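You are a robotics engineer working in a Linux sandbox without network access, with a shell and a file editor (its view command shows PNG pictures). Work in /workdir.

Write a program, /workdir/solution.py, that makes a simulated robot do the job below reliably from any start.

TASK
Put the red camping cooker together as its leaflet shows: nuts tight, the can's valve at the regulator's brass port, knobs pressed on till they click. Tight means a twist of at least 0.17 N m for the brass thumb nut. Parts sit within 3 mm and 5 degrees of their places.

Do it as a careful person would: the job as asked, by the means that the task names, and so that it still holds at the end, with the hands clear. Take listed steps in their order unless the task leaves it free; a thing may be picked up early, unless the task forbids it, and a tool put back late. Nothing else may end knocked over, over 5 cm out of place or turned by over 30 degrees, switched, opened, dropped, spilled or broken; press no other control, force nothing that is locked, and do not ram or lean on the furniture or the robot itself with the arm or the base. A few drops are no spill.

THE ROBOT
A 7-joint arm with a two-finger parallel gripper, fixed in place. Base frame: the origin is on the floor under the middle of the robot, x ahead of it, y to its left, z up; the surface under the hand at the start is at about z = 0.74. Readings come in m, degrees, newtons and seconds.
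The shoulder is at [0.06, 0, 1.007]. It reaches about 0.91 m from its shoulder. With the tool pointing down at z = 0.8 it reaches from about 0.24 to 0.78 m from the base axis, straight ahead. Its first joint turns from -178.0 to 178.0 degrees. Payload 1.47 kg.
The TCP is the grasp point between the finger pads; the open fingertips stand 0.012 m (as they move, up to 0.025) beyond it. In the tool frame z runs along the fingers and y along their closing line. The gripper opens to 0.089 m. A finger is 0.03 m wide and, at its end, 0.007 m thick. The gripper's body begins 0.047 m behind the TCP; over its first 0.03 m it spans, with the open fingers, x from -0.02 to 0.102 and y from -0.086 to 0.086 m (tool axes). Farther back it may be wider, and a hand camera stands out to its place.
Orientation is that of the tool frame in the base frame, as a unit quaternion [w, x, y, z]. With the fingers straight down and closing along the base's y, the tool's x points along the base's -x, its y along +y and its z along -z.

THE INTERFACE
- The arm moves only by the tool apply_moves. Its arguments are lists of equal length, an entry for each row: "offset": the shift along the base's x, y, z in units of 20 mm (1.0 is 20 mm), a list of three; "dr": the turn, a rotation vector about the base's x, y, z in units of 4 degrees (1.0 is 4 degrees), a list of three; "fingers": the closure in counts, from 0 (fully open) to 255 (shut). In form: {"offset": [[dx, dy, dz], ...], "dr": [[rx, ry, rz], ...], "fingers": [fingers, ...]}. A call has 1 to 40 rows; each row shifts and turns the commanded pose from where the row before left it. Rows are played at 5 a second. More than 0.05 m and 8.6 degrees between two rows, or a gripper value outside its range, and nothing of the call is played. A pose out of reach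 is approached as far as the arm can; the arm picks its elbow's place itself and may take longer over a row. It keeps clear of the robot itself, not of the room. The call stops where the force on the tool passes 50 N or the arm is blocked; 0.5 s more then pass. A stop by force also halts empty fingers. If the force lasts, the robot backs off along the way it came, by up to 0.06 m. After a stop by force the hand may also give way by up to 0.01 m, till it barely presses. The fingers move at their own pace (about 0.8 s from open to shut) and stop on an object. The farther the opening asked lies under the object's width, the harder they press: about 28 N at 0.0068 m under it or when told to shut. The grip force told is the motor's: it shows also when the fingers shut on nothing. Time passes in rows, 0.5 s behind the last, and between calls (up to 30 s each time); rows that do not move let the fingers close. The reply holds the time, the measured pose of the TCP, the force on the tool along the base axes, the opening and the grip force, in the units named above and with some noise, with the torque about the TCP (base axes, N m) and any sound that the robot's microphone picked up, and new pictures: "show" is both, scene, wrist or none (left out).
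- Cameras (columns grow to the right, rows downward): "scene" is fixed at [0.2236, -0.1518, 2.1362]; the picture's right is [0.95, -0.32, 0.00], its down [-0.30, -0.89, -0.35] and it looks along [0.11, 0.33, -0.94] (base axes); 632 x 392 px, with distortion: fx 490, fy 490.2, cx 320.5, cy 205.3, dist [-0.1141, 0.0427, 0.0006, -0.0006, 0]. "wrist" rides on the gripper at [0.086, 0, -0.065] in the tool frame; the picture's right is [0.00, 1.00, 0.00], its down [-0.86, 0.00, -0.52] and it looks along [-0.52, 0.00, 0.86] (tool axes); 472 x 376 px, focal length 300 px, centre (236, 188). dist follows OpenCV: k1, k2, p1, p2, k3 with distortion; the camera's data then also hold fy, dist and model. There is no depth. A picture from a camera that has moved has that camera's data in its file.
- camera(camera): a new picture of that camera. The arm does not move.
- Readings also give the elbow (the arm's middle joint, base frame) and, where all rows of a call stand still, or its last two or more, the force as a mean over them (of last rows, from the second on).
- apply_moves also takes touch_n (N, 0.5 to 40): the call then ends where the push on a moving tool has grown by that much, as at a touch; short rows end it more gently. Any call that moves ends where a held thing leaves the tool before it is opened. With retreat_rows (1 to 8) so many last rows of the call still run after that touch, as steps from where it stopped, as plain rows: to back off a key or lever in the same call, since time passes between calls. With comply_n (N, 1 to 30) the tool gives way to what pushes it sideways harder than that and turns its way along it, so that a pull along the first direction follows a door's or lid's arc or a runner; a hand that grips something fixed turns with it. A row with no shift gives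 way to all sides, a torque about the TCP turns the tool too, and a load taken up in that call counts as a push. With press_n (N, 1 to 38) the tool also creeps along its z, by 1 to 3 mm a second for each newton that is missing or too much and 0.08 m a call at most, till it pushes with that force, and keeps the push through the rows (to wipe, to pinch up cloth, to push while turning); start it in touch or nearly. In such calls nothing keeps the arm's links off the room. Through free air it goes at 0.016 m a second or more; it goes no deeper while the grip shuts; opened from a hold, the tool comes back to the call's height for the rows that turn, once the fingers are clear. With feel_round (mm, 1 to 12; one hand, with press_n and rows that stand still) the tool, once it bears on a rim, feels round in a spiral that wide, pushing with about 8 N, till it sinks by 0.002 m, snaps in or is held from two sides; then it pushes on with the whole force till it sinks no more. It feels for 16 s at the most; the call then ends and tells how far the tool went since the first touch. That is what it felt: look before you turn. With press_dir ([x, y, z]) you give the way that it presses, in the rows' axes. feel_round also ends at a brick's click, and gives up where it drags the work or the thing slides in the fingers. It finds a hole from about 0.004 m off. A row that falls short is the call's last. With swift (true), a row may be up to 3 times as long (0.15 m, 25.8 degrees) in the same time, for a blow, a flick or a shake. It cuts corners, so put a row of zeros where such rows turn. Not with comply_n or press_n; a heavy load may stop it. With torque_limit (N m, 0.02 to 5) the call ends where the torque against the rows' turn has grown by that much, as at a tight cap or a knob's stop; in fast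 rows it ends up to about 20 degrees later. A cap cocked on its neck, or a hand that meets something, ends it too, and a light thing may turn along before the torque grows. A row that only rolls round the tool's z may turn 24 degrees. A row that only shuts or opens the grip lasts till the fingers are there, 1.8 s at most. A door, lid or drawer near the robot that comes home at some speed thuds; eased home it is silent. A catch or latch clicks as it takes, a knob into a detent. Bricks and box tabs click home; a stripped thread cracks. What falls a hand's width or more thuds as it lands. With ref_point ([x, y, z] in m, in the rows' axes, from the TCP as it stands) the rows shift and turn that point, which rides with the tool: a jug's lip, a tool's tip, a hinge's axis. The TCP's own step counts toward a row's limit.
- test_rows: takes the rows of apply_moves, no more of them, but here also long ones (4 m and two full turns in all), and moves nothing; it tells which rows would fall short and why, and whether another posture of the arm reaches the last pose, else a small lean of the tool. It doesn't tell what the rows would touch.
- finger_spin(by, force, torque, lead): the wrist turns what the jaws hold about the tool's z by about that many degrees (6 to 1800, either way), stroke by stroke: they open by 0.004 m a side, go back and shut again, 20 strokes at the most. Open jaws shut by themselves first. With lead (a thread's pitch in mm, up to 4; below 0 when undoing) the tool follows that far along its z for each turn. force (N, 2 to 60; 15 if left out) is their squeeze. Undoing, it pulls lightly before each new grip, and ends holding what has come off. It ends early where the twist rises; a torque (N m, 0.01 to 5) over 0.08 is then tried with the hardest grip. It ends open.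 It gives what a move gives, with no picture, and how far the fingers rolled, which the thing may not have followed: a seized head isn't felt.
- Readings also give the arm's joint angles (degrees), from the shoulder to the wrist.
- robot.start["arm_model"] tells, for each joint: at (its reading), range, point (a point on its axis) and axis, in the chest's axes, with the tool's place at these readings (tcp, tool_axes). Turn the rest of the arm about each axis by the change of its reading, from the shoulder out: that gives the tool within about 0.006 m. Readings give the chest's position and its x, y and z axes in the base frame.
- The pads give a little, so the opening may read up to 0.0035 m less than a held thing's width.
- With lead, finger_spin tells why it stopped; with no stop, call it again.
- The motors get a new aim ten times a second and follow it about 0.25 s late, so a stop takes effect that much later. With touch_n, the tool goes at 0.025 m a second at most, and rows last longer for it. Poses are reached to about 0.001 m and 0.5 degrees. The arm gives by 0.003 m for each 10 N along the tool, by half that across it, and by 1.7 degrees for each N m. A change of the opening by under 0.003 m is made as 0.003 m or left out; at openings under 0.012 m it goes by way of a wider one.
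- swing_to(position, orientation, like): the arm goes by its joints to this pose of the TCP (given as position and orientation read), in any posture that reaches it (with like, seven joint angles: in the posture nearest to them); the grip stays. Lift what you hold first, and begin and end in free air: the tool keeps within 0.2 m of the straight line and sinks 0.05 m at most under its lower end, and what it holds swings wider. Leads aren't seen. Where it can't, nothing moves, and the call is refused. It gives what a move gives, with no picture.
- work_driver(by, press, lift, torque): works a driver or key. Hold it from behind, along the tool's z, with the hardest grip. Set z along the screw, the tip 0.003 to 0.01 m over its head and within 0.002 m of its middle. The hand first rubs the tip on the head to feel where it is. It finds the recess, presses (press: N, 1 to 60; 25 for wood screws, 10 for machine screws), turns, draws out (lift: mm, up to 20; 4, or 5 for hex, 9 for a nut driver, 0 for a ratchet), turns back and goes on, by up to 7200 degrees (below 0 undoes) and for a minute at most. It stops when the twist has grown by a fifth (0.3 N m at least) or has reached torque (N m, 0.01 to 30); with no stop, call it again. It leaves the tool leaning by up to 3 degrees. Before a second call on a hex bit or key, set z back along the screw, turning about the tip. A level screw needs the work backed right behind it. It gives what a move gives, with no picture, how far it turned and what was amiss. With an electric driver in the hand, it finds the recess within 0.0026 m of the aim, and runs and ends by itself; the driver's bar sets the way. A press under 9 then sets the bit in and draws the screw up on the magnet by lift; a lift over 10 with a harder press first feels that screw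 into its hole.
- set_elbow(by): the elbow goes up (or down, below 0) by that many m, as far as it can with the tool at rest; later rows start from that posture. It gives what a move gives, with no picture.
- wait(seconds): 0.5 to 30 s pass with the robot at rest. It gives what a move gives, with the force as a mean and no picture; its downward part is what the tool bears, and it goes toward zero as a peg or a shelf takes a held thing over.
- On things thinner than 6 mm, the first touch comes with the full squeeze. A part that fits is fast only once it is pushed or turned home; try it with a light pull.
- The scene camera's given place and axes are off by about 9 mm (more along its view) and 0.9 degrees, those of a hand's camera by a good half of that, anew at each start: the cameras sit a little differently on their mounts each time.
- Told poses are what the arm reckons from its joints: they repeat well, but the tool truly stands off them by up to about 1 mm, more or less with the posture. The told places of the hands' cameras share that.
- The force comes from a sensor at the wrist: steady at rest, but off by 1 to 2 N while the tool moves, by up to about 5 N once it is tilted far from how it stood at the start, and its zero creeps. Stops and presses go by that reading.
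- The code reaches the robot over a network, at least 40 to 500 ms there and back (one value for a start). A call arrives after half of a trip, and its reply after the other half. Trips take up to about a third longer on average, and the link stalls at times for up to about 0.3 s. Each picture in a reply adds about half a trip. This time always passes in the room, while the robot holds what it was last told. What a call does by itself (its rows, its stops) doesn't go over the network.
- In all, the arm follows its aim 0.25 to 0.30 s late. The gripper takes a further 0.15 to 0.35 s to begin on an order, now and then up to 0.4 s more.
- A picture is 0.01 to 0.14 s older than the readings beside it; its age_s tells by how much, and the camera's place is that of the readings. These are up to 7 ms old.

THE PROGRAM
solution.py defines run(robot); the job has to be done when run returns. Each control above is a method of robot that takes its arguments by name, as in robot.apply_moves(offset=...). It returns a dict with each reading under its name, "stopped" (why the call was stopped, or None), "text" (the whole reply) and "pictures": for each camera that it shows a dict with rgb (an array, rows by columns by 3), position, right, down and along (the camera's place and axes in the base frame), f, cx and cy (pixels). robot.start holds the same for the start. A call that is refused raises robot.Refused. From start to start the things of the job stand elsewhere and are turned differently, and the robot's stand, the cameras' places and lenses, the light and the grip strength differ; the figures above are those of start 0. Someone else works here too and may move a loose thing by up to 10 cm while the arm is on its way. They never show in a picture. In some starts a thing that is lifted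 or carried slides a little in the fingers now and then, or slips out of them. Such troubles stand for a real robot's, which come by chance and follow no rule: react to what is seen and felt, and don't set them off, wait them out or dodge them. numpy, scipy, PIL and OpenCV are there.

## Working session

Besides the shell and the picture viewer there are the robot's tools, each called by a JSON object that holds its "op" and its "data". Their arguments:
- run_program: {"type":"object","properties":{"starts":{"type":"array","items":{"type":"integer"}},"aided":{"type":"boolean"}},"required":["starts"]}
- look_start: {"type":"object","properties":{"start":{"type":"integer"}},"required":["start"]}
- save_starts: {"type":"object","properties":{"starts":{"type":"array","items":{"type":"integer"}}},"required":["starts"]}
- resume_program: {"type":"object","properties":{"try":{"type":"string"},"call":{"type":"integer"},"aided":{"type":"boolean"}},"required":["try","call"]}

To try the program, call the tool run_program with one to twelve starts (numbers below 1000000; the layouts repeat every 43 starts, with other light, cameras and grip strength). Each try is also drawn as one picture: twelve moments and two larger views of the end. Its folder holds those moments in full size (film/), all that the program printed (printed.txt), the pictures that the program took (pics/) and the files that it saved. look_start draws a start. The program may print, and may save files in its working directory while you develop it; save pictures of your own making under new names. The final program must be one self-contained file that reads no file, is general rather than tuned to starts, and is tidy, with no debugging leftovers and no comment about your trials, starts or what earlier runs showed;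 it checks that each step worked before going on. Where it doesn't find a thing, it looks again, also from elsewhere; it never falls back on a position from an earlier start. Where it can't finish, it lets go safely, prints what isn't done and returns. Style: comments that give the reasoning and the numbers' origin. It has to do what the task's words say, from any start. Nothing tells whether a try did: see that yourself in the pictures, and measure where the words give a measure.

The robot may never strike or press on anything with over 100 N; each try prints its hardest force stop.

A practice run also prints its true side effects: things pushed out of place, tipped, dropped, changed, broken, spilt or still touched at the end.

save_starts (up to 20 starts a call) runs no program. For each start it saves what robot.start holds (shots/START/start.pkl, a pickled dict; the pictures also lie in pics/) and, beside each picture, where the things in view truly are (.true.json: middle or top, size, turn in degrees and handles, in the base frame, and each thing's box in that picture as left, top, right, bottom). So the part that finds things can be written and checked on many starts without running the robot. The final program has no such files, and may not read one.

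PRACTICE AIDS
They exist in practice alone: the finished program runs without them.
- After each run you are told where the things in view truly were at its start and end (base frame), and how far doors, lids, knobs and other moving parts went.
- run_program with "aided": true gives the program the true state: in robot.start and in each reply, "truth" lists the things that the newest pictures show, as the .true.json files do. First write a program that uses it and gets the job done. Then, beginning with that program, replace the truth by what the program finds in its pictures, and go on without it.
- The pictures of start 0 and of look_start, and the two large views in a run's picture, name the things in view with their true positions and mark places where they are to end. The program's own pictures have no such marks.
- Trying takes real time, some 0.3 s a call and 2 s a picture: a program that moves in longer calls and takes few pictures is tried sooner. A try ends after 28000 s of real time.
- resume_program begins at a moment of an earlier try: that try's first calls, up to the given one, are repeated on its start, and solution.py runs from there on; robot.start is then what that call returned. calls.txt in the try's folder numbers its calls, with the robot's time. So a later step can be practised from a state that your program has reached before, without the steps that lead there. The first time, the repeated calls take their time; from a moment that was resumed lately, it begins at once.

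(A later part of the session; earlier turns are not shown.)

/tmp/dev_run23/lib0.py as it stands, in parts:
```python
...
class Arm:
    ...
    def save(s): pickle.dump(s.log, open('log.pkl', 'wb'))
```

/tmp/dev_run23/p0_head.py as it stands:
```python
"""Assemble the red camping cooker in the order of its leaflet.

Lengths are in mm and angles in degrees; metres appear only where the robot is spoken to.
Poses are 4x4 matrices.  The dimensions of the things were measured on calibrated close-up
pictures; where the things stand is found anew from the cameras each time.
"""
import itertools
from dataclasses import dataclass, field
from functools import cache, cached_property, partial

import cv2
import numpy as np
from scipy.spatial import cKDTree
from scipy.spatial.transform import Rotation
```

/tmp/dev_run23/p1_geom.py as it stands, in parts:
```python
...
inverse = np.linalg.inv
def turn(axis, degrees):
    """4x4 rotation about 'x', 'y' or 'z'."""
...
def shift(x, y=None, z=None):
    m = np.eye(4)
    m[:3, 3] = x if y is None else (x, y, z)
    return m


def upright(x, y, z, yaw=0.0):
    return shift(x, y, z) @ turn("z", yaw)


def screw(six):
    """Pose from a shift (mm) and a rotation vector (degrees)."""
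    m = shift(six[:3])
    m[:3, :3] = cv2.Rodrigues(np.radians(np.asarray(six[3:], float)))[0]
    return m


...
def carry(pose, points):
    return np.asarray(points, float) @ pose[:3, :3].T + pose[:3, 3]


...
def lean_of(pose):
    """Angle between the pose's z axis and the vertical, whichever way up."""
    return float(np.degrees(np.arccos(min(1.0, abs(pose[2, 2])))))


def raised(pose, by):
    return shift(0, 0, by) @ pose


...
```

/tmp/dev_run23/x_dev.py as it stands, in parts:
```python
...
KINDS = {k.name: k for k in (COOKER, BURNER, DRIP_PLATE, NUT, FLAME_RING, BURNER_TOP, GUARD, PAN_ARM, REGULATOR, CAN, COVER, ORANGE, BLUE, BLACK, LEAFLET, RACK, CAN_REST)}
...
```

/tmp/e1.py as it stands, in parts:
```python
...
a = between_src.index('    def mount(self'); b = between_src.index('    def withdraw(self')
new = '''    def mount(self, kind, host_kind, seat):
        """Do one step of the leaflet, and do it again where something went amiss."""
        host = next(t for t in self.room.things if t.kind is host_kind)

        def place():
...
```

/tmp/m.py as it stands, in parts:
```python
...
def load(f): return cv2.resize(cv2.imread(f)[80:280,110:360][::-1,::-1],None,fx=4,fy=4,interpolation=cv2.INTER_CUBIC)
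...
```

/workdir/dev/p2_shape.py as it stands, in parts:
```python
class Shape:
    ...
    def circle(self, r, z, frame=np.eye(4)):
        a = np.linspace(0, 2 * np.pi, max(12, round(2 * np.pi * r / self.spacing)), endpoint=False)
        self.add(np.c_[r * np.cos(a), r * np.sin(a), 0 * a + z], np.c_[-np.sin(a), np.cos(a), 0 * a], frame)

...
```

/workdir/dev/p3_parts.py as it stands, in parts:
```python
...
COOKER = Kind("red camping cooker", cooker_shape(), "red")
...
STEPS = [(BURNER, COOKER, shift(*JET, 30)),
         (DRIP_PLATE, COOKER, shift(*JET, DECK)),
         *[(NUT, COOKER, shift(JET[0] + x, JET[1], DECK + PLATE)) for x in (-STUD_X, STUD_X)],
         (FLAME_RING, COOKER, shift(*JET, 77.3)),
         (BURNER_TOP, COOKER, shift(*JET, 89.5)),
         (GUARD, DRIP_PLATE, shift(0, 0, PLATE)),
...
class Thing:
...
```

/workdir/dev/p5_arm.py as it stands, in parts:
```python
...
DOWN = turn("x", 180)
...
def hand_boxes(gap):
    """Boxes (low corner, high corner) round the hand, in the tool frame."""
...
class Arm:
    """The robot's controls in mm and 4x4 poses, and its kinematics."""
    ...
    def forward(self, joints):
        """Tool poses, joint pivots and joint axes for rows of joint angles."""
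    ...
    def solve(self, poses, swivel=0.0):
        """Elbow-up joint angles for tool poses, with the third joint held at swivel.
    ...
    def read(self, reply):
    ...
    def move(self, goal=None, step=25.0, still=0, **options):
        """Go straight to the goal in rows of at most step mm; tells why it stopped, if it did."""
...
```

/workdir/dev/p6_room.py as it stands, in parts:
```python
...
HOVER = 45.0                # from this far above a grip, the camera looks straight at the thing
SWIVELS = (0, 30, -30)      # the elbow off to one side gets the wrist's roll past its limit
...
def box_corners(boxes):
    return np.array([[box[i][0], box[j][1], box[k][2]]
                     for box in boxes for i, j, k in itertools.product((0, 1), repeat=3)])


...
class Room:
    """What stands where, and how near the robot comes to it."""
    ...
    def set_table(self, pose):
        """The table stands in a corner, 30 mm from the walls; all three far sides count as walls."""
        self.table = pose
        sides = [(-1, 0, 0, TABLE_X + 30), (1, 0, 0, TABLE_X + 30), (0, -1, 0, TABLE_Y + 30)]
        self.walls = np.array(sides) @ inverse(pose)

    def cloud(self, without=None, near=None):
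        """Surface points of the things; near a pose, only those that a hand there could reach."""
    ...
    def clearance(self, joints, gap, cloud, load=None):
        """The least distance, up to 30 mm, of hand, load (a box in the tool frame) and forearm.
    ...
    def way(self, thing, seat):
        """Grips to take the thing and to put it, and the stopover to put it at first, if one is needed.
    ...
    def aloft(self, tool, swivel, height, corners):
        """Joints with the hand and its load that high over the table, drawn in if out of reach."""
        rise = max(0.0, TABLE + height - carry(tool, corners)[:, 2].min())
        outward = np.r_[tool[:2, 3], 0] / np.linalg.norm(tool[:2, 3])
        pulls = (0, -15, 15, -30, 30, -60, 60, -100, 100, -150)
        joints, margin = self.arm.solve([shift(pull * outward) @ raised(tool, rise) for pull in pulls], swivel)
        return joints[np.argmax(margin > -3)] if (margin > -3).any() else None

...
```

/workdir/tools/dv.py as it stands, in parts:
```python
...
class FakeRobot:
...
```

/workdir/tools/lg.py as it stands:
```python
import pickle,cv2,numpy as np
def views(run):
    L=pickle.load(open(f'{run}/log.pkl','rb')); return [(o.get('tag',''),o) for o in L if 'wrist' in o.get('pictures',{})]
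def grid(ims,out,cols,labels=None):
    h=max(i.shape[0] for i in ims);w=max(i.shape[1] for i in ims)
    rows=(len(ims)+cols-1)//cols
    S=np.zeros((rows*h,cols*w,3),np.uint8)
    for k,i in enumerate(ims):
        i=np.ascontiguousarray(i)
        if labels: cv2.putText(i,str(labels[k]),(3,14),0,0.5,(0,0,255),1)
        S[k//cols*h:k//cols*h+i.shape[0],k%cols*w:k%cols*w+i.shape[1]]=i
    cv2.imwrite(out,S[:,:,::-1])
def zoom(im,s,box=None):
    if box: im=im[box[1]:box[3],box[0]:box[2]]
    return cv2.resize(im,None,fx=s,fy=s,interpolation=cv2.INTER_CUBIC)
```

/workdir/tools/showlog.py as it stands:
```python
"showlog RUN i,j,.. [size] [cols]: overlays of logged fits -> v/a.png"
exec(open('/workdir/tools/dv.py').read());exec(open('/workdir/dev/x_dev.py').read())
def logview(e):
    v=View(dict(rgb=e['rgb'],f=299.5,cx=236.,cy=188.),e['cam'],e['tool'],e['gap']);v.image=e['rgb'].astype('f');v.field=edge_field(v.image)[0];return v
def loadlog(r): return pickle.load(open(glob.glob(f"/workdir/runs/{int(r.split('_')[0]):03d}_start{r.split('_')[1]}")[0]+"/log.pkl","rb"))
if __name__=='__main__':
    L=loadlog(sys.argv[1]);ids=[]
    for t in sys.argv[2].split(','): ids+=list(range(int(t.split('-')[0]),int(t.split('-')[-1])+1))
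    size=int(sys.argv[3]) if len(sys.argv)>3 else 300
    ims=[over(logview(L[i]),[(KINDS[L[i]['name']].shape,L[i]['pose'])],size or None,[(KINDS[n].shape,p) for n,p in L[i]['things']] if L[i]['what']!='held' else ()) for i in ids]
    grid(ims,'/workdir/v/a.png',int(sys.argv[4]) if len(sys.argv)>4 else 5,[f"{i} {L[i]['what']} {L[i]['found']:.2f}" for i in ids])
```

```bash
cd /workdir && cat tools/lay.py tools/dv.py; head -12 runs/027_start68/notes.txt | cut -c1-200; grep -n -A14 "way orange" runs/027_start67/notes.txt | head -40 | cut -c1-220; grep -n -B6 -A12 "did not come up" runs/027_start67/notes.txt | cut -c1-220
```

```text
exec(open('/workdir/tools/sv.py').read());exec(open('/workdir/dev/x_dev.py').read())
def layout_table(n):
    f='/workdir/dev/tb43.pkl';TB=pickle.load(open(f,'rb')) if os.path.exists(f) else {}
    if n not in TB:
        r=FakeRobot(n);p=r.start['pictures']['scene'];v=View(p,camera_pose(p));T=truths(n)
        c=[t for t in T if t['name']==COOKER.name][0];cp=upright(*(1000*np.array(c['centre'][:2])),TABLE,c['yaw'])
        q,_=sharpen([v],COOKER,cp,40);off=shift(cp[:3,3]-q[:3,3])
        sq=c['centre'][1]<.2;best=None
        for y in ((-180,-130,-80,-30,20,70,120) if sq else range(-150,151,50)):
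            g=upright(585,y,TABLE,-90) if sq else upright(541,429,TABLE,-45)@shift(y,0,0)
            P=nearby(inverse(off)@g,60,3,(-1,0,1));s=sweep([v],TABLE_TOP.shape,P)
            if best is None or s.max()>best[0]: best=(s.max(),off@P[s.argmax()],g)
        TB[n]=upright(*best[1][:2,3],TABLE,-90 if sq else -45);pickle.dump(TB,open(f,'wb'))
    return TB[n]
def layout(n):
    things=[]
    for t in truths(n):
        if t['name'] not in KINDS: continue
        k=KINDS[t['name']];p=upright(1000*t['centre'][0],1000*t['centre'][1],TABLE+k.stand,t['yaw'])
        if k is PAN_ARM: p=p@shift(15.5,0,0)
        if k is REGULATOR: p=p@shift(0,-2,0)
        things.append(Thing(k,p))
    a=[t.pose for t in things if t.kind is PAN_ARM]
    if len(a)==4: things.append(Thing(RACK,upright(*np.mean([(p@shift(-15.5,0,0))[:2,3] for p in a],0),TABLE,heading(a[0][:3,0]))))
    things+=[Thing(CAN_REST,raised(t.pose,-6)) for t in things if t.kind is CAN]
    tp=layout_table(n);things.append(Thing(LEAFLET,tp@shift(-10,135,0)))
    return things,tp
def staged(n,upto=None):
    th,tp=layout(n);room=Room(Arm(FakeRobot(n)));room.things=th
    room.set_table(tp)
    for kind,host,seat in STEPS:
        c=[t for t in th if t.kind is kind and not t.mounted]
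        if not c: continue
        t=c[0];S=[h for h in th if h.kind is host][0].pose@seat
        if kind is upto: return room,t,S,tp
        t.pose=S;t.mounted=True
import sys,pickle,time,glob,json;sys.path.insert(0,'/workdir/tools')
from lg import grid,zoom
import os
for _f in sorted(glob.glob('/workdir/dev/p?_*.py')): exec(compile(open(_f).read(),_f,'exec'))
class FakeRobot:
    def __init__(s,n): s.start=pickle.load(open(f'/workdir/shots/{n}/start.pkl','rb'))
def oview(o,mount):
    p=o['pictures']['wrist'];tool=shift(1000*np.array(o['position']));tool[:3,:3]=camera_pose(p)[:3,:3]@MOUNT[:3,:3].T
    v=View(p,tool@mount,tool,1000*o['finger_gap']);v.tag=o.get('tag');return v
def over(v,items,size=None,blockers=()):
    "items: (shape,pose[,colour]); size: crop around first item to this many px"
    box=[0,0,v.image.shape[1],v.image.shape[0]];s=1
    if size:
        uv=v.project(carry(items[0][1],items[0][0].points));c=(uv.min(0)+uv.max(0))/2;h=(uv.max(0)-uv.min(0)).max()/2*1.15+10;s=size/(2*h);box=[c[0]-h,c[1]-h,c[0]+h,c[1]+h]
    M=np.array([[s,0,-box[0]*s],[0,s,-box[1]*s]],float)
    im=cv2.warpAffine(v.image,M,(int((box[2]-box[0])*s),int((box[3]-box[1])*s)),flags=cv2.INTER_CUBIC).clip(0,255).astype('u1')
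    for it in items:
        P,_=v.edges(it[0],it[1],blockers)
        for u in (v.project(carry(it[1],P))-box[:2])*s:
            cv2.circle(im,(int(u[0]*16),int(u[1]*16)),12,it[2] if len(it)>2 else (0,255,255),-1,cv2.LINE_AA,4)
    return im
np.set_printoptions(precision=2,suppress=True,linewidth=160)
  t=8 cooker [519.2 410.9 740.   -0.    0.  -46.9] 0.85
  t=37 mount [ 2.  -6.7  0.7  0.1  0.1 -0.5] [526.6 413.7 739.   -0.    0.  -46.5] 6 0.95
  t=64 table [577.2 464.1 740.    0.   -0.  -45. ] 0.73
  t=64 leaflet [-73.2 106.1  -0.   -0.    0.    5.9] 0.68
  found steel drip plate [216.6 537.5 740. ] m=0.72 T[-0.6 -0.5 -0.5] tilt0/0 yaw0
  found red bay cover [779.  328.1 740. ] m=0.82 T[0.  0.9 0. ] tilt0/0 yaw-0
  t=64 racked [35.4 35.6 31.2 31.4]
  t=64 racked [52.7 50.9 56.6 49. ]
  found pan arm holder [580.4 177.2 740. ] m=0.78 
  found slim butane can [800.5 162.9 746. ] m=0.68 T[ 0.5  1.1 -0.2] tilt90/0 yaw-0
  found wind guard ring [315.1 738.2 740. ] m=0.84 T[-0.1 -0.2 -0. ] tilt0/0
  found burner body [427.  610.8 740. ] m=0.72 T[-1.   0.2 -0.1] tilt0/0
227:  t=1123 way orange spark button 10 10 0.47 0.42 False
228-  [144] t=1131 refit orange spark button d=[ 0.9  0.3  0.1 -0.  -0.   0. ] f=0.94 gap=35.7 
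229-  t=1132 met 42.74
230-  t=1132 TROUBLE the fingers met something on the way down to the orange spark button
231-  found orange spark button [668.2  86.  740. ] m=0.84 
232:  t=1161 way orange spark button 10 10 0.47 0.42 False
233-  [145] t=1169 refit orange spark button d=[ 0.3  0.1 -0.  -0.  -0.   0. ] f=0.90 gap=35.2 
234-  t=1171 met 37.73
235-  t=1171 TROUBLE the fingers met something on the way down to the orange spark button
236-  found orange spark button [668.2  85.9 740. ] m=0.83 
237:  t=1199 way orange spark button 10 10 0.47 0.42 False
238-  [146] t=1207 refit orange spark button d=[ 0.7 -0.   0.  -0.  -0.  -0. ] f=0.94 gap=35.2 
239-  t=1209 met 38.90
240-  t=1209 TROUBLE the fingers met something on the way down to the orange spark button
241-  found orange spark button [668.1  85.6 740. ] m=0.84 
242:  t=1237 way orange spark button 10 10 0.47 0.42 False
243-  [147] t=1245 refit orange spark button d=[ 0.7  0.1 -0.  -0.  -0.  -0. ] f=0.93 gap=34.7 
244-  t=1247 met 41.43
245-  t=1247 TROUBLE the fingers met something on the way down to the orange spark button
246-  found orange spark button [668.4  86.1 740. ] m=0.83 
247:  t=1276 way orange spark button 10 10 0.47 0.42 False
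248-  [148] t=1284 refit orange spark button d=[ 0.3 -0.5  0.1 -0.  -0.  -0. ] f=0.91 gap=34.7 
249-  t=1286 met 39.73
250-  t=1286 TROUBLE the fingers met something on the way down to the orange spark button
251-  found orange spark button [668.3  86.2 740. ] m=0.83 
252:  t=1314 way orange spark button 10 10 0.47 0.42 False
253-  [149] t=1322 refit orange spark button d=[ 0.6 -0.4 -0.  -0.  -0.   0. ] f=0.90 gap=34.7 
254-  t=1324 met 41.74
255-  t=1324 TROUBLE the fingers met something on the way down to the orange spark button
256-t=1334 cpu 66.590283901
178-  t=941 way gas regulator 0 0 0.41 0.28 False
179-  [110] t=949 refit gas regulator d=[ 0.1  0.2  0.   0.  -0.   0.2] f=0.93 gap=48.8 T[-0.5 -0.1 -0. ] tilt0/0 yaw0
180-  [111] t=955 refit gas regulator d=[-0.2 -0.2  0.   0.  -0.  -0.1] f=0.84 gap=48.8 T[-0.4  0.1 -0. ] tilt0/0 yaw1
181-  [112] t=955 refit gas regulator d=[ 0.2  0.2  0.2  0.  -0.  -0.1] f=0.86 gap=48.8 T[-0.6 -0.1 -0.3] tilt0/0 yaw1
182-  [113] t=957 held gas regulator d=[ 0.3 -0.4  0.  -0.   0.  -0.1] f=0.00 gap=36.1 T[ 0.2  0.3 -0.3] tilt0/0 yaw-0
183-  t=960 lift stopped in row 7: the held thing left the tool; the commanded pose is now the measured one
184:  t=964 TROUBLE the gas regulator did not come up
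185-  found gas regulator [473.6   4.9 740. ] m=0.65 T[-0.2 -0.1 -0. ] tilt0/0 yaw0
186-  t=987 way gas regulator 0 0 0.40 0.28 False
187-  [114] t=999 refit gas regulator d=[-0.5 -0.5  0.   0.  -0.   0.3] f=0.92 gap=49.7 T[ 0.3  0.4 -0. ] tilt0/0 yaw-0
188-  [115] t=1005 refit gas regulator d=[-0.  -0.1  0.   0.  -0.   0. ] f=0.85 gap=49.7 T[ 0.3  0.4 -0. ] tilt0/0 yaw-0
189-  [116] t=1005 refit gas regulator d=[ 0.   0.   0.1  0.  -0.   0. ] f=0.88 gap=49.7 T[ 0.3  0.4 -0.1] tilt0/0 yaw-0
190-  [117] t=1008 held gas regulator d=[-0.  -0.2  0.   0.1  0.2  0.2] f=0.00 gap=36.1 T[ 0.2  0.6 -0.1] tilt0/0 yaw-0
191-  [118] t=1016 held gas regulator d=[ 0.3  0.   0.4 -0.  -0.  -0. ] f=0.67 gap=36.1 T[ 0.5  0.6 -0.5] tilt0/0 yaw-0
192-  [119] t=1016 refit red camping cooker d=[-0.2 -0.4 -0.2 -0.   0.  -0. ] f=0.68 gap=36.1 T[-0.   0.9 -0.4] tilt0/0 yaw-0
193-  [120] t=1018 held gas regulator d=[ 0.4  0.3  0.5 -0.   0.  -0. ] f=0.81 gap=36.1 T[-0.4  0.2 -0.2] tilt1/0 yaw-0
194-  [121] t=1018 refit red camping cooker d=[ 0.1  0.1 -0.2  0.   0.   0. ] f=0.62 gap=36.1 T[-0.1  0.8 -0.2] tilt0/0 yaw-0
195-  t=1023 lowered [0.7 0.4 1.3] [-0.1  1.2 -0.8] stopped in row 10: the force on the tool changed by as much 
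196-  [122] t=1031 refit red camping cooker d=[0.2 0.3 0.4 0.  0.  0. ] f=0.76 gap=41.2 T[-0.3  0.4 -0.6] tilt0/0 yaw-0
```

```bash
cd /workdir && cat tools/pl.sh; tools/pl.sh 027_start67 1120 1135; ls runs/027_start67 | head; grep -n "1131\|1132\|1130" runs/027_start67/calls.txt | cut -c1-400; python3 tools/showlog.py 027_start67 144,145 470 2
```

```text
#!/bin/bash
# pl.sh RUN_START from_t to_t : compact log
f=$(ls -d /workdir/runs/$(printf %03d ${1%_*})_start${1#*_}); f=$f/notes.txt; [ -f $f ] || f=$(dirname $f)/printed.txt
awk -v a=$2 -v b=$3 '{if(match($0,/t=[0-9]+/)) t=substr($0,RSTART+2,RLENGTH-2)+0; if(t>=a&&t<=b) print}' $f | sed -E 's/stopped in row [0-9]+: the force on the tool.*/TOUCH/; s/stopped in row [0-9]+: //; s/; the commanded pose is now the measured one//; s/ +/ /g; s/-0\. /0. /g' | cut -c1-170
calls.txt
film
film.png
log.pkl
notes.txt
pics
printed.txt
solution.py
496:496 1130.7 s apply_moves
497:497 1131.0 s camera
498:498 1132.3 s apply_movesls: cannot access '/workdir/runs/023_startstart67': No such file or directory
awk: fatal: cannot open file `//printed.txt' for reading: No such file or directory
Traceback (most recent call last):
  File "/workdir/tools/showlog.py", line 7, in <module>
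    L=loadlog(sys.argv[1]);ids=[]
  File "/workdir/tools/showlog.py", line 5, in loadlog
    def loadlog(r): return pickle.load(open(glob.glob(f"/workdir/runs/{int(r.split('_')[0]):03d}_start{r.split('_')[1]}")[0]+"/log.pkl","rb"))
                                            ~~~~~~~~~~~~~~~~~~~~~~~~~~~~~~~~~~~~~~~~~~~~~~~~~~~~~~~~~~~~~~~~~~~~~~~~~~~~~^^^
IndexError: list index out of range
```

View /workdir/runs/027_start67/film.png

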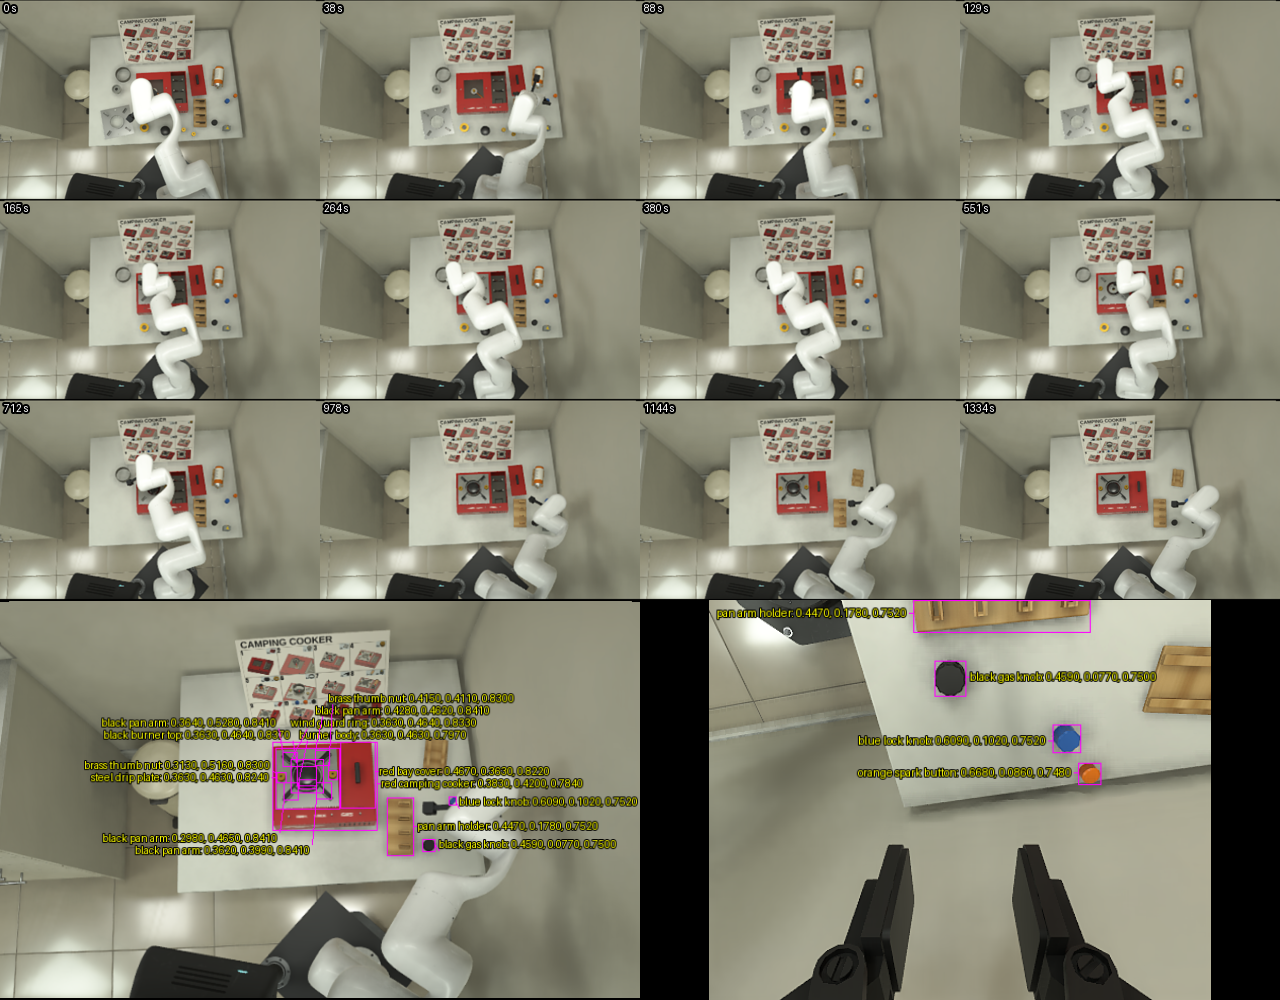

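```bash
cd /workdir && grep -E " table | leaflet | mount " runs/027_start67/notes.txt; python3 tools/showlog.py 27_67 144,145 470 2; ls runs/027_start67/pics | wc -l; ls runs/027_start67/pics | tail -5; cat > /tmp/rp.py <<'EOF'
exec(open('/workdir/tools/dv.py').read());exec(open('/workdir/dev/x_dev.py').read())
import re
def rebuild(run,start,i):
    d=f'/workdir/runs/{run:03d}_start{start}'
    log=pickle.load(open(d+'/log.pkl','rb'));e=log[i]
    txt=open(d+'/notes.txt').read()
    tb=np.array(re.search(r' table \[(.*?)\]',txt)[1].split(),float)
    arm=Arm(FakeRobot(start%43));room=Room(arm);room.set_table(screw(tb))
    room.things=[Thing(KINDS[n],p) for n,p in e['things']]
    th=Thing(KINDS[e['name']],e['pose'])
    if th.kind is COOKER: room.things.insert(0,th)
    else: room.things.append(th)
    arm.tool=e['tool'];arm.gap=e['gap']
    return room,th,e
EOF
cat > /tmp/a.py <<'EOF'
exec(open('/tmp/rp.py').read())
room,th,e=rebuild(27,67,144);arm=room.arm
print('orange in table',carry(inverse(room.table),th.pose[:3,3]))
print('tool in table',inverse(room.table)@arm.tool)
for sw in SWIVELS:
    q,m=arm.solve([arm.tool],sw);print(sw,q,m,room.clearance(q[0],e['gap'],room.cloud(th)))
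    tools,piv,_=arm.forward(q);print(carry(inverse(room.table),piv[0]))
print(carry(inverse(room.table)@arm.tool,box_corners(hand_boxes(35)))[:,0].reshape(-1,8).max(1))
EOF
python3 /tmp/a.py
```

```text
  t=33 mount [-0.5 -0.3 -4.3 -0.1 -0.1  0.3] [382.8 419.5 739.3   0.   -0.  -45.9] 6 0.94
  t=59 table [435.  464.  740.    0.   -0.  -45.1] 0.81
  t=59 leaflet [ -9.7 140.7  -0.   -0.    0.    0. ] 0.74
278
651_wrist.png
657_wrist.json
657_wrist.png
663_wrist.json
663_wrist.png
orange in table [ 433.  -101.3    0.1]
tool in table [[  -1.    -0.     0.2  431.2]
 [  -0.     1.     0.  -102. ]
 [  -0.2   -0.    -1.    77.2]
 [   0.     0.     0.     1. ]]
0 [[  10.4   33.3    0.    98.1  -12.4   43.3 -115.9]] [48.1] 10.819216418806036
[[  64.  -593.2  266.9]
 [  64.  -593.2  266.9]
 [ 155.2 -460.5  511.7]
 [ 180.  -424.3  482.8]
 [ 354.4 -170.4  314.1]
 [ 354.4 -170.4  314.1]
 [ 404.3 -102.   224.6]]
30 [[ -14.3   37.5   30.    96.6  -35.6   49.2 -102.1]] [46.6] 8.615600222466412
[[  64.  -593.2  266.9]
 [  64.  -593.2  266.9]
 [ 217.4 -501.8  499.2]
 [ 235.  -460.8  471.5]
 [ 371.4 -176.3  317.2]
 [ 371.4 -176.3  317.2]
 [ 404.3 -102.   224.6]]
-30 [[  35.9   37.3  -30.    98.1   13.2   43.4 -132.1]] [35.9] 10.819216418806377
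[[  64.  -593.2  266.9]
 [  64.  -593.2  266.9]
 [  91.9 -417.7  499.8]
 [ 123.5 -386.1  472.2]
 [ 336.9 -158.5  310.9]
 [ 336.9 -158.5  310.9]
 [ 404.3 -102.   224.6]]
[451.2 446.4 445.2 444.8 451.3 446.5 445.4 444.9 442.5 459.2 357.9 387.3]
```

View /workdir/runs/027_start67/pics/497_wrist.png

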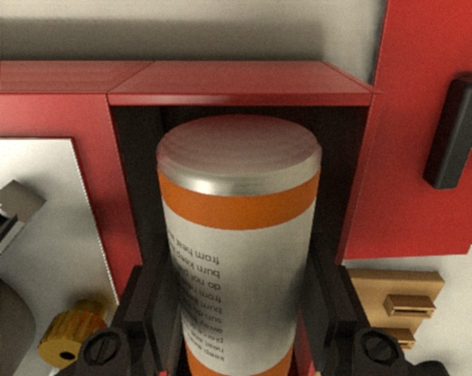

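```bash
cd /workdir && ls runs/027_start67/film; sed -n 490,503p runs/027_start67/calls.txt; cat dev/x_a5.py
```

```text
00_0s.png
01_38s.png
02_88s.png
03_129s.png
04_165s.png
05_264s.png
06_380s.png
07_551s.png
08_712s.png
09_978s.png
10_1144s.png
11_1334s.png
490 1123.1 s apply_moves
491 1123.3 s camera
492 1126.0 s apply_moves
493 1127.0 s swing_to
494 1128.6 s swing_to
495 1129.6 s swing_to
496 1130.7 s apply_moves
497 1131.0 s camera
498 1132.3 s apply_moves
499 1133.9 s apply_moves
500 1136.0 s apply_moves
501 1138.2 s apply_moves
502 1140.7 s apply_moves
503 1141.9 s swing_to

def run(robot):
    f = Fitter(robot); note("job", f); f.survey()
    lf = next(t for t in f.room.things if t.kind is LEAFLET); B = lf.pose @ shift(0, 0, 9) @ turn("x", 60)
    for (x, y), d in (((155, 130), 170), ((160, 128), 145), ((152, 126), 143), ((156, 134), 144)):
        tg = carry(B, (x, y, 0)); eye = carry(B, (x, y + 25, d))
        goals = [aim(eye, tg, r) for r in (180, 165, -165, 150, -150)]
        q, m = f.arm.solve(goals); cl = [f.room.clearance(j, f.arm.gap, f.room.cloud()) for j in q]; note("try", m, cl)
        for g, mm, c in zip(goals, m, cl):
            if mm > -4 and c > 8: f.travel(g); f.arm.look(); break
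    f.withdraw()
```

```bash
cd /workdir && cat > /tmp/a.py <<'EOF'
exec(open('/tmp/rp.py').read())
room,th,e=rebuild(27,67,144)
from PIL import Image
ims=[]
log=pickle.load(open('/workdir/runs/027_start67/log.pkl','rb'))
im=e['rgb'].copy()
def pr(p): 
    c=carry(inverse(e['cam']),p);return (np.array([236,188])+300*c[:,:2]/c[:,2:]).astype(int)
for x,c in ((450,(0,255,0)),(480,(255,0,0))):
    for u in pr(carry(room.table,[(x,y,0) for y in range(-350,200,10)])): cv2.circle(im,tuple(int(a) for a in u),1,c,-1)
s=np.array(Image.open('/workdir/runs/027_start67/film/10_1144s.png').convert('RGB'))
print(s.shape)
Image.fromarray(np.hstack([cv2.resize(im,(590,470)),cv2.resize(s,(758,470))])).save('/workdir/v/a.png')
EOF
python3 /tmp/a.py
```

```text
(400, 640, 3)
```

View /workdir/v/a.png

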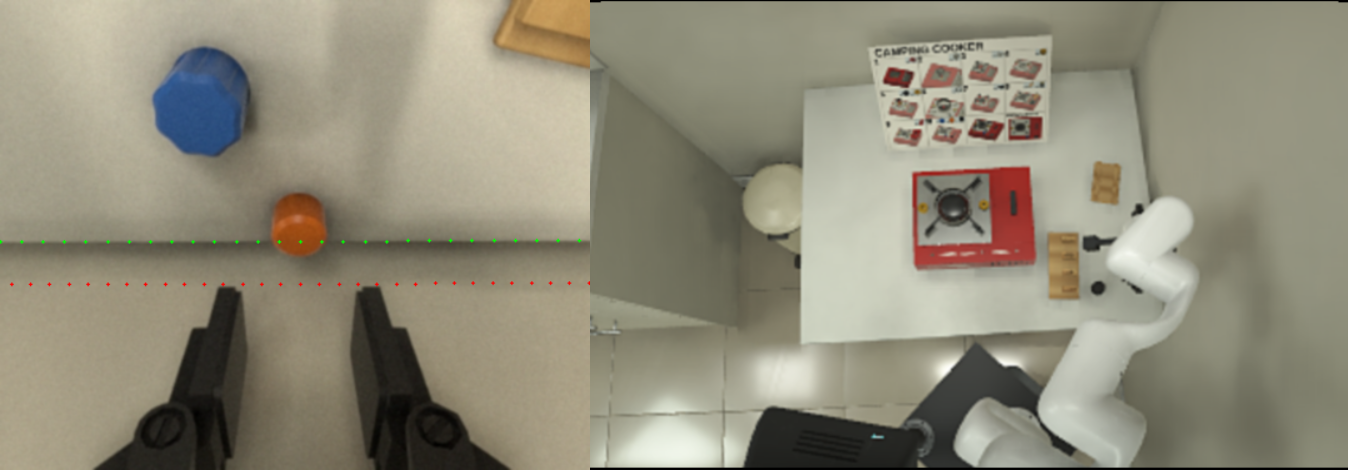

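```bash
cd /workdir && cp solution.py /tmp/solution_run27.py && cat > solution.py <<'EOF'
import numpy as np
def run(robot):
    d = np.array([0.7071, -0.7071, 0])
    def go(v):
        r = robot.apply_moves(offset=[(np.array(v) / 20).tolist()] + [[0, 0, 0]] * 3, dr=[[0, 0, 0]] * 4, fingers=[154] * 4)
        f = np.array(r.get("mean force", r["wrist_force"]))
        print(np.round(1000 * np.array(r["position"]) @ d, 1), round(1000 * r["position"][2], 1), np.round([f @ d, f @ [0.7071, 0.7071, 0], f[2]], 1), np.round(r["wrist_torque"], 2), r["stopped"])
        return f @ d
    f0 = go([0, 0, 0])
    print(robot.wait(seconds=0.5)["joint angles"])
    for _ in range(4): f0 = go(-4 * d)
    for _ in range(20):
        if abs(go(2 * d) - f0) > 14: break
    go(-15 * d)
EOF
```

```text
(no output)
```

{"op": "resume_program", "data": {"try": "027_start67", "call": 496, "aided": true}}

```text
start 67: the program ran to its end; ended at 1160 s after 19 calls; force stops 0; side effects: none; picture: runs/028_start67/film.png
truly, at the start (base frame, m): red camping cooker middle [0.383, 0.42, 0.784], turned -46.0 degrees; burner body middle [0.223, 0.635, 0.767], turned -41.0 degrees; brass flame ring middle [0.167, 0.363, 0.749], turned 117.0 degrees; black burner top middle [0.233, 0.26, 0.748], turned 71.0 degrees; steel drip plate middle [0.085, 0.508, 0.748], turned -126.0 degrees; wind guard ring middle [0.319, 0.681, 0.754], turned -57.0 degrees; black pan arm middle [0.398, 0.14, 0.774], turned -49.0 degrees; black pan arm middle [0.43, 0.167, 0.774], turned -49.0 degrees; black pan arm middle [0.462, 0.195, 0.774], turned -49.0 degrees; black pan arm middle [0.494, 0.222, 0.774], turned -49.0 degrees; gas regulator middle [0.475, 0.006, 0.767], turned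 -54.0 degrees; slim butane can middle [0.681, 0.23, 0.771], turned -56.0 degrees; red bay cover middle [0.592, 0.321, 0.753], turned -42.0 degrees; brass thumb nut middle [0.326, 0.126, 0.751], turned 36.0 degrees; brass thumb nut middle [0.307, 0.185, 0.751], turned 102.0 degrees; black gas knob middle [0.459, 0.077, 0.75], turned -52.0 degrees
truly, at the end (base frame, m): red camping cooker middle [0.383, 0.42, 0.784], turned -46.0 degrees; burner body middle [0.363, 0.463, 0.797], turned -57.0 degrees; black burner top middle [0.363, 0.464, 0.837], turned 41.0 degrees; steel drip plate middle [0.363, 0.463, 0.824], turned 134.0 degrees; wind guard ring middle [0.363, 0.464, 0.833], turned -104.0 degrees; black pan arm middle [0.428, 0.462, 0.841], turned -1.0 degrees; black pan arm middle [0.364, 0.528, 0.841], turned 88.0 degrees; black pan arm middle [0.298, 0.465, 0.841], turned 179.0 degrees; black pan arm middle [0.362, 0.399, 0.841], turned -91.0 degrees; red bay cover middle [0.467, 0.363, 0.822], turned -46.0 degrees; brass thumb nut middle [0.415, 0.411, 0.83], turned 30.0 degrees; brass thumb nut middle [0.313, 0.516, 0.83], turned -49.0 degrees; black gas knob middle [0.459, 0.077, 0.75], turned -52.0 degrees; orange spark button middle [0.668, 0.086, 0.748], turned 8.0 degrees; blue lock knob middle [0.609, 0.102, 0.752], turned -97.0 degrees; cartridge rest middle [0.688, 0.235, 0.746], turned -56.0 degrees
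410.4 817.0 [-5.8 -0.1  1.4] [-0.52 -0.46 -0.11] None
[9.6, 33.4, 0.9, 98.1, -13.1, 43.4, -115.6]
407.7 816.5 [-1.3  0.8 -1.2] [-0.21 -0.04 -0.04] None
404.3 816.5 [-1.2  0.8 -1.2] [-0.19 -0.08 -0.04] None
400.4 816.5 [-1.2  0.9 -1. ] [-0.22 -0.05 -0.04] None
396.1 816.3 [-1.1  0.9 -1.3] [-0.23 -0.05 -0.04] None
398.0 816.3 [-1.2  1.1 -1.2] [-0.24 -0.05 -0.04] None
400.1 816.5 [-1.3  1.  -1.2] [-0.26 -0.07 -0.04] None
402.1 816.4 [-1.2  0.9 -1. ] [-0.24 -0.04 -0.04] None
404.0 816.3 [-1.   1.2 -0.8] [-0.24 -0.02 -0.05] None
405.5 816.6 [-0.9  0.9 -1. ] [-0.2  -0.03 -0.04] None
407.4 816.4 [-1.1  0.9 -1. ] [-0.21 -0.05 -0.04] None
409.4 816.6 [-2.5  0.9 -1.1] [-0.33 -0.14 -0.05] None
410.0 816.3 [-5.7 -0.4 -0.8] [-0.47 -0.44 -0.1 ] None
410.5 815.9 [-8.7 -1.8 -0.3] [-0.55 -0.7  -0.12] None
411.1 815.6 [-10.9  -3.1   0.1] [-0.65 -0.94 -0.15] None
411.2 815.5 [-12.2  -2.2  -0.8] [-0.71 -0.98 -0.19] None
411.8 815.2 [-15.7  -4.   -0.2] [-0.86 -1.29 -0.26] None
404.9 816.2 [-1.4  0.7 -1.3] [-0.21 -0.07 -0.04] None
```

```bash
cd /workdir && cat dev/p0_head.py dev/p1_geom.py dev/p2_shape.py dev/p5_arm.py | grep -vE '^\s*note\(' > solution.py && cat >> solution.py <<'EOF'
def run(robot):
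    arm = Arm.__new__(Arm); arm.robot = robot; arm.clicked = False; arm.opening = 0; arm.read(robot.start)
    T = upright(435, 464, 740, -45.1); d = T[:3, 0]
    def pose(x, z, lean, roll=0): return T @ shift(x, -102, z) @ turn("y", -lean) @ turn("z", 180) @ DOWN @ turn("z", roll)
    for x, z, lean, roll in ((410, 80, 45, 0), (410, 160, 45, 0), (390, 80, 0, 0), (395, 80, 10, 0), (400, 80, 20, 0), (350, 80, 0, 60), (350, 80, 0, 90)):
        arm.move(shift(-30 * d) @ arm.tool, step=10)
        arm.move(pose(x - 30, z, lean, roll), step=10, still=2)
        arm.move(pose(x, z, lean, roll), step=5, still=3, touch_n=6); f0, t0 = arm.force, np.array(arm.reply["wrist_torque"])
        s = arm.move(pose(x + 78, z, lean, roll), step=2, touch_n=5)
        arm.move(still=3); f, t = T[:3, :3].T @ (arm.force - f0), T[:3, :3].T @ (np.array(arm.reply["wrist_torque"]) - t0)
        L = inverse(T) @ arm.tool
        print(lean, roll, L[:3, 3].round(1), round(lean_of(L), 1), f.round(1), t.round(2), bool(s), carry(L, box_corners(hand_boxes(0)))[:, 0].reshape(-1, 8).max(1).round(0))
    arm.move(shift(-30 * d) @ arm.tool, step=10)
EOF
```

```text
(no output)
```

{"op": "resume_program", "data": {"try": "027_start67", "call": 496, "aided": true}}

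```text
start 67: the program crashed; ended at 1143 s after 5 calls; force stops 0; side effects: none; picture: runs/029_start67/film.png
truly, at the start (base frame, m): red camping cooker middle [0.383, 0.42, 0.784], turned -46.0 degrees; burner body middle [0.223, 0.635, 0.767], turned -41.0 degrees; brass flame ring middle [0.167, 0.363, 0.749], turned 117.0 degrees; black burner top middle [0.233, 0.26, 0.748], turned 71.0 degrees; steel drip plate middle [0.085, 0.508, 0.748], turned -126.0 degrees; wind guard ring middle [0.319, 0.681, 0.754], turned -57.0 degrees; black pan arm middle [0.398, 0.14, 0.774], turned -49.0 degrees; black pan arm middle [0.43, 0.167, 0.774], turned -49.0 degrees; black pan arm middle [0.462, 0.195, 0.774], turned -49.0 degrees; black pan arm middle [0.494, 0.222, 0.774], turned -49.0 degrees; gas regulator middle [0.475, 0.006, 0.767], turned -54.0 degrees; slim butane can middle [0.681, 0.23, 0.771], turned -56.0 degrees; red bay cover middle [0.592, 0.321, 0.753], turned -42.0 degrees; brass thumb nut middle [0.326, 0.126, 0.751], turned 36.0 degrees; brass thumb nut middle [0.307, 0.185, 0.751], turned 102.0 degrees; black gas knob middle [0.459, 0.077, 0.75], turned -52.0 degrees
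truly, at the end (base frame, m): red camping cooker middle [0.383, 0.42, 0.784], turned -46.0 degrees; burner body middle [0.363, 0.463, 0.797], turned -57.0 degrees; black burner top middle [0.363, 0.464, 0.837], turned 41.0 degrees; steel drip plate middle [0.363, 0.463, 0.824], turned 134.0 degrees; wind guard ring middle [0.363, 0.464, 0.833], turned -104.0 degrees; black pan arm middle [0.428, 0.462, 0.841], turned -1.0 degrees; black pan arm middle [0.364, 0.528, 0.841], turned 88.0 degrees; black pan arm middle [0.298, 0.465, 0.841], turned 179.0 degrees; black pan arm middle [0.362, 0.399, 0.841], turned -91.0 degrees; red bay cover middle [0.467, 0.363, 0.822], turned -46.0 degrees; brass thumb nut middle [0.415, 0.411, 0.83], turned 30.0 degrees; brass thumb nut middle [0.313, 0.516, 0.83], turned -49.0 degrees; orange spark button middle [0.668, 0.086, 0.748], turned 8.0 degrees; blue lock knob middle [0.609, 0.102, 0.752], turned -97.0 degrees; cartridge rest middle [0.688, 0.235, 0.746], turned -56.0 degrees; pan arm holder middle [0.447, 0.178, 0.752], turned -49.0 degrees
Traceback (most recent call last):
  File "solution.py", line 347, in run
    print(lean, roll, L[:3, 3].round(1), round(lean_of(L), 1), f.round(1), t.round(2), bool(s), carry(L, box_corners(hand_boxes(0)))[:, 0].reshape(-1, 8).max(1).round(0))
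                                                                                                         ^^^^^^^^^^^
NameError: name 'box_corners' is not defined
```

```bash
cd /workdir && cat >> solution.py <<'EOF'
def box_corners(boxes):
    return np.array([[box[i][0], box[j][1], box[k][2]]
                     for box in boxes for i, j, k in itertools.product((0, 1), repeat=3)])
EOF
```

```text
(no output)
```

{"op": "resume_program", "data": {"try": "027_start67", "call": 496, "aided": true}}

```text
start 67: the program ran to its end; ended at 1231 s after 36 calls; force stops 0; side effects: none; picture: runs/030_start67/film.png
truly, at the start (base frame, m): red camping cooker middle [0.383, 0.42, 0.784], turned -46.0 degrees; burner body middle [0.223, 0.635, 0.767], turned -41.0 degrees; brass flame ring middle [0.167, 0.363, 0.749], turned 117.0 degrees; black burner top middle [0.233, 0.26, 0.748], turned 71.0 degrees; steel drip plate middle [0.085, 0.508, 0.748], turned -126.0 degrees; wind guard ring middle [0.319, 0.681, 0.754], turned -57.0 degrees; black pan arm middle [0.398, 0.14, 0.774], turned -49.0 degrees; black pan arm middle [0.43, 0.167, 0.774], turned -49.0 degrees; black pan arm middle [0.462, 0.195, 0.774], turned -49.0 degrees; black pan arm middle [0.494, 0.222, 0.774], turned -49.0 degrees; gas regulator middle [0.475, 0.006, 0.767], turned -54.0 degrees; slim butane can middle [0.681, 0.23, 0.771], turned -56.0 degrees; red bay cover middle [0.592, 0.321, 0.753], turned -42.0 degrees; brass thumb nut middle [0.326, 0.126, 0.751], turned 36.0 degrees; brass thumb nut middle [0.307, 0.185, 0.751], turned 102.0 degrees; black gas knob middle [0.459, 0.077, 0.75], turned -52.0 degrees
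truly, at the end (base frame, m): red camping cooker middle [0.383, 0.42, 0.784], turned -46.0 degrees; burner body middle [0.363, 0.463, 0.797], turned -57.0 degrees; black burner top middle [0.363, 0.464, 0.837], turned 41.0 degrees; steel drip plate middle [0.363, 0.463, 0.824], turned 134.0 degrees; wind guard ring middle [0.363, 0.464, 0.833], turned -104.0 degrees; black pan arm middle [0.428, 0.462, 0.841], turned -1.0 degrees; black pan arm middle [0.364, 0.528, 0.841], turned 88.0 degrees; black pan arm middle [0.298, 0.465, 0.841], turned 179.0 degrees; black pan arm middle [0.362, 0.399, 0.841], turned -91.0 degrees; red bay cover middle [0.467, 0.363, 0.822], turned -46.0 degrees; brass thumb nut middle [0.415, 0.411, 0.83], turned 30.0 degrees; brass thumb nut middle [0.313, 0.516, 0.83], turned -49.0 degrees; black gas knob middle [0.459, 0.077, 0.75], turned -52.0 degrees; orange spark button middle [0.668, 0.086, 0.748], turned 8.0 degrees; blue lock knob middle [0.609, 0.102, 0.752], turned -97.0 degrees; cartridge rest middle [0.688, 0.235, 0.746], turned -56.0 degrees
45 0 [ 442.7 -101.2   79.7] 45.0 [-0.4  0.4  0.1] [-0.03 -0.01 -0.03] True [471. 458. 444. 433. 471. 458. 444. 433. 424. 420. 363. 365.]
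45 0 [ 442.7 -101.3  161.2] 44.8 [ 0.  0. -0.] [-0.    0.03 -0.01] True [471. 459. 445. 433. 471. 458. 444. 433. 424. 420. 363. 365.]
0 0 [ 415.7 -102.4   79.4] 0.1 [-0.1  0.2 -0. ] [-0.05  0.01  0.  ] True [432. 430. 433. 436. 432. 430. 433. 436. 436. 458. 350. 386.]
10 0 [ 431.2 -102.1   80. ] 10.5 [0.  0.1 0.1] [-0.01  0.06  0.01] True [451. 446. 445. 445. 451. 446. 445. 445. 442. 459. 358. 387.]
20 0 [ 447.  -102.5   80.3] 20.1 [-0.3 -0.6  0.1] [0.08 0.   0.02] True [470. 463. 458. 454. 470. 463. 458. 454. 450. 461. 369. 391.]
0 60 [ 420.3 -101.8   79.9] 0.6 [-0.9 -0.3  0.7] [ 0.04 -0.05  0.  ] True [434. 438. 450. 467. 428. 427. 429. 430. 430. 495. 406. 416.]
0 90 [ 419.  -102.    80.2] 0.1 [-0.5 -0.1 -0.1] [-0.01 -0.04 -0.01] True [426. 431. 443. 461. 419. 419. 419. 419. 419. 481. 441. 431.]
```

```bash
cd /workdir && cp /tmp/solution_run27.py solution.py
cp /tmp/rp.py tools/rp.py
cat > /tmp/a.py <<'EOF'
exec(open('/workdir/tools/rp.py').read())
def why(room,goal,held,load,sw):
    arm=room.arm;cloud=room.cloud(held)
    j,m=arm.solve([goal],sw);print(' swivel',sw,'margin',m,'end',j[0],'start',arm.joints)
    print('  at_start',room.clearance(arm.joints,arm.gap,cloud,load),'at_end',room.clearance(j[0],arm.gap,cloud,load),'noload',room.clearance(j[0],arm.gap,cloud))
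    boxes=hand_boxes(round(arm.gap));corners=box_corners(np.vstack([boxes,load[None]]))
    for h in (75,110,150,220,300):
        f,l=room.aloft(arm.tool,room.swivel,h,corners),room.aloft(goal,sw,h,corners)
        if f is None or l is None: print('  h',h,f is None,l is None);continue
        st=[arm.joints,f,l,j[0]]
        print('  h',h,[round(min(room.clearance(q,arm.gap,cloud,load) for q in np.linspace(a,b,30)),1) for a,b in zip(st,st[1:])])
for s,i in ((60,141),(68,63),(69,119)):
    room,th,e=rebuild(27,s,i);arm=room.arm
    held=th.pose.copy();grip=inverse(e['tool'])@held
    host,seat=[(h,st) for k,h,st in STEPS if k is th.kind][0]
    S=[t for t in room.things if t.kind is host][0].pose@seat
    pick,put,spot=room.way(th,S);print(s,pick.swivel,put.swivel,spot, np.abs(th.pose@pick.hand-e['tool']).max())
    arm.tool=raised(e['tool'],HOVER);room.swivel=pick.swivel;arm.joints=arm.solve([arm.tool],pick.swivel)[0][0]
    kind=th.kind;same=min(kind.alike,key=lambda s:np.abs(s@inverse(grip)-put.hand)[:3,:3].sum())
    goal=raised((S if spot is None else spot)@same@inverse(grip),kind.entry+28)
    skin=carry(grip,kind.shape.skin);load=np.array([skin.min(0),skin.max(0)])
    for sw in (put.swivel,): why(room,goal,th,load,sw)
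EOF
python3 /tmp/a.py
```

```text
60 0 0 [[  0.8   0.5   0.  251.5]
 [ -0.5   0.8   0.  393.1]
 [  0.    0.    1.  740. ]
 [  0.    0.    0.    1. ]] 0.30508180727269973
 swivel 0 margin [28.6] end [ 53.1   4.3   0.  146.4 -80.8  -2.2  77.1] start [  6.6  63.7   0.   51.4  15.9  35.6 -51.1]
  at_start -10.367391047669592 at_end -11.824508363877612 noload 30.0
  h 75 [np.float64(-10.4), np.float64(-4.3), np.float64(-11.8)]
  h 110 [np.float64(-10.4), np.float64(21.7), np.float64(-11.8)]
  h 150 [np.float64(-10.4), np.float64(30.0), np.float64(-11.8)]
  h 220 [np.float64(-10.4), np.float64(30.0), np.float64(-11.8)]
  h 300 [np.float64(-10.4), np.float64(30.0), np.float64(-11.8)]
68 0 0 None 0.289939860623349
 swivel 0 margin [43.3] end [ 39.5  29.2   0.   93.3  16.8  41.9 -45.2] start [ 70.   56.3   0.   60.5 -12.   45.7  32.6]
  at_start 14.79944281679775 at_end -11.714120298340411 noload 24.639194301828063
  h 75 [np.float64(14.8), np.float64(-12.6), np.float64(-11.7)]
  h 110 [np.float64(14.8), np.float64(5.0), np.float64(-11.7)]
  h 150 [np.float64(14.8), np.float64(30.0), np.float64(-11.7)]
  h 220 [np.float64(14.8), np.float64(30.0), np.float64(-11.7)]
  h 300 [np.float64(14.8), np.float64(30.0), np.float64(-11.7)]
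69 0 0 None 0.6807161340848324
 swivel 0 margin [54.9] end [-18.1  24.1   0.  104.9  -9.   80.  -14.1] start [-60.3  16.6   0.  124.7  52.2  20.1 100.5]
  at_start 9.461916834014005 at_end -3.3762276405191898 noload 13.057996219322952
  h 75 [np.float64(9.0), np.float64(-14.2), np.float64(-9.3)]
  h 110 [np.float64(7.9), np.float64(9.5), np.float64(-9.1)]
  h 150 [np.float64(6.1), np.float64(9.5), np.float64(-8.1)]
  h 220 [np.float64(1.4), np.float64(9.5), np.float64(-7.4)]
  h 300 [np.float64(-6.7), np.float64(9.5), np.float64(-5.3)]
```

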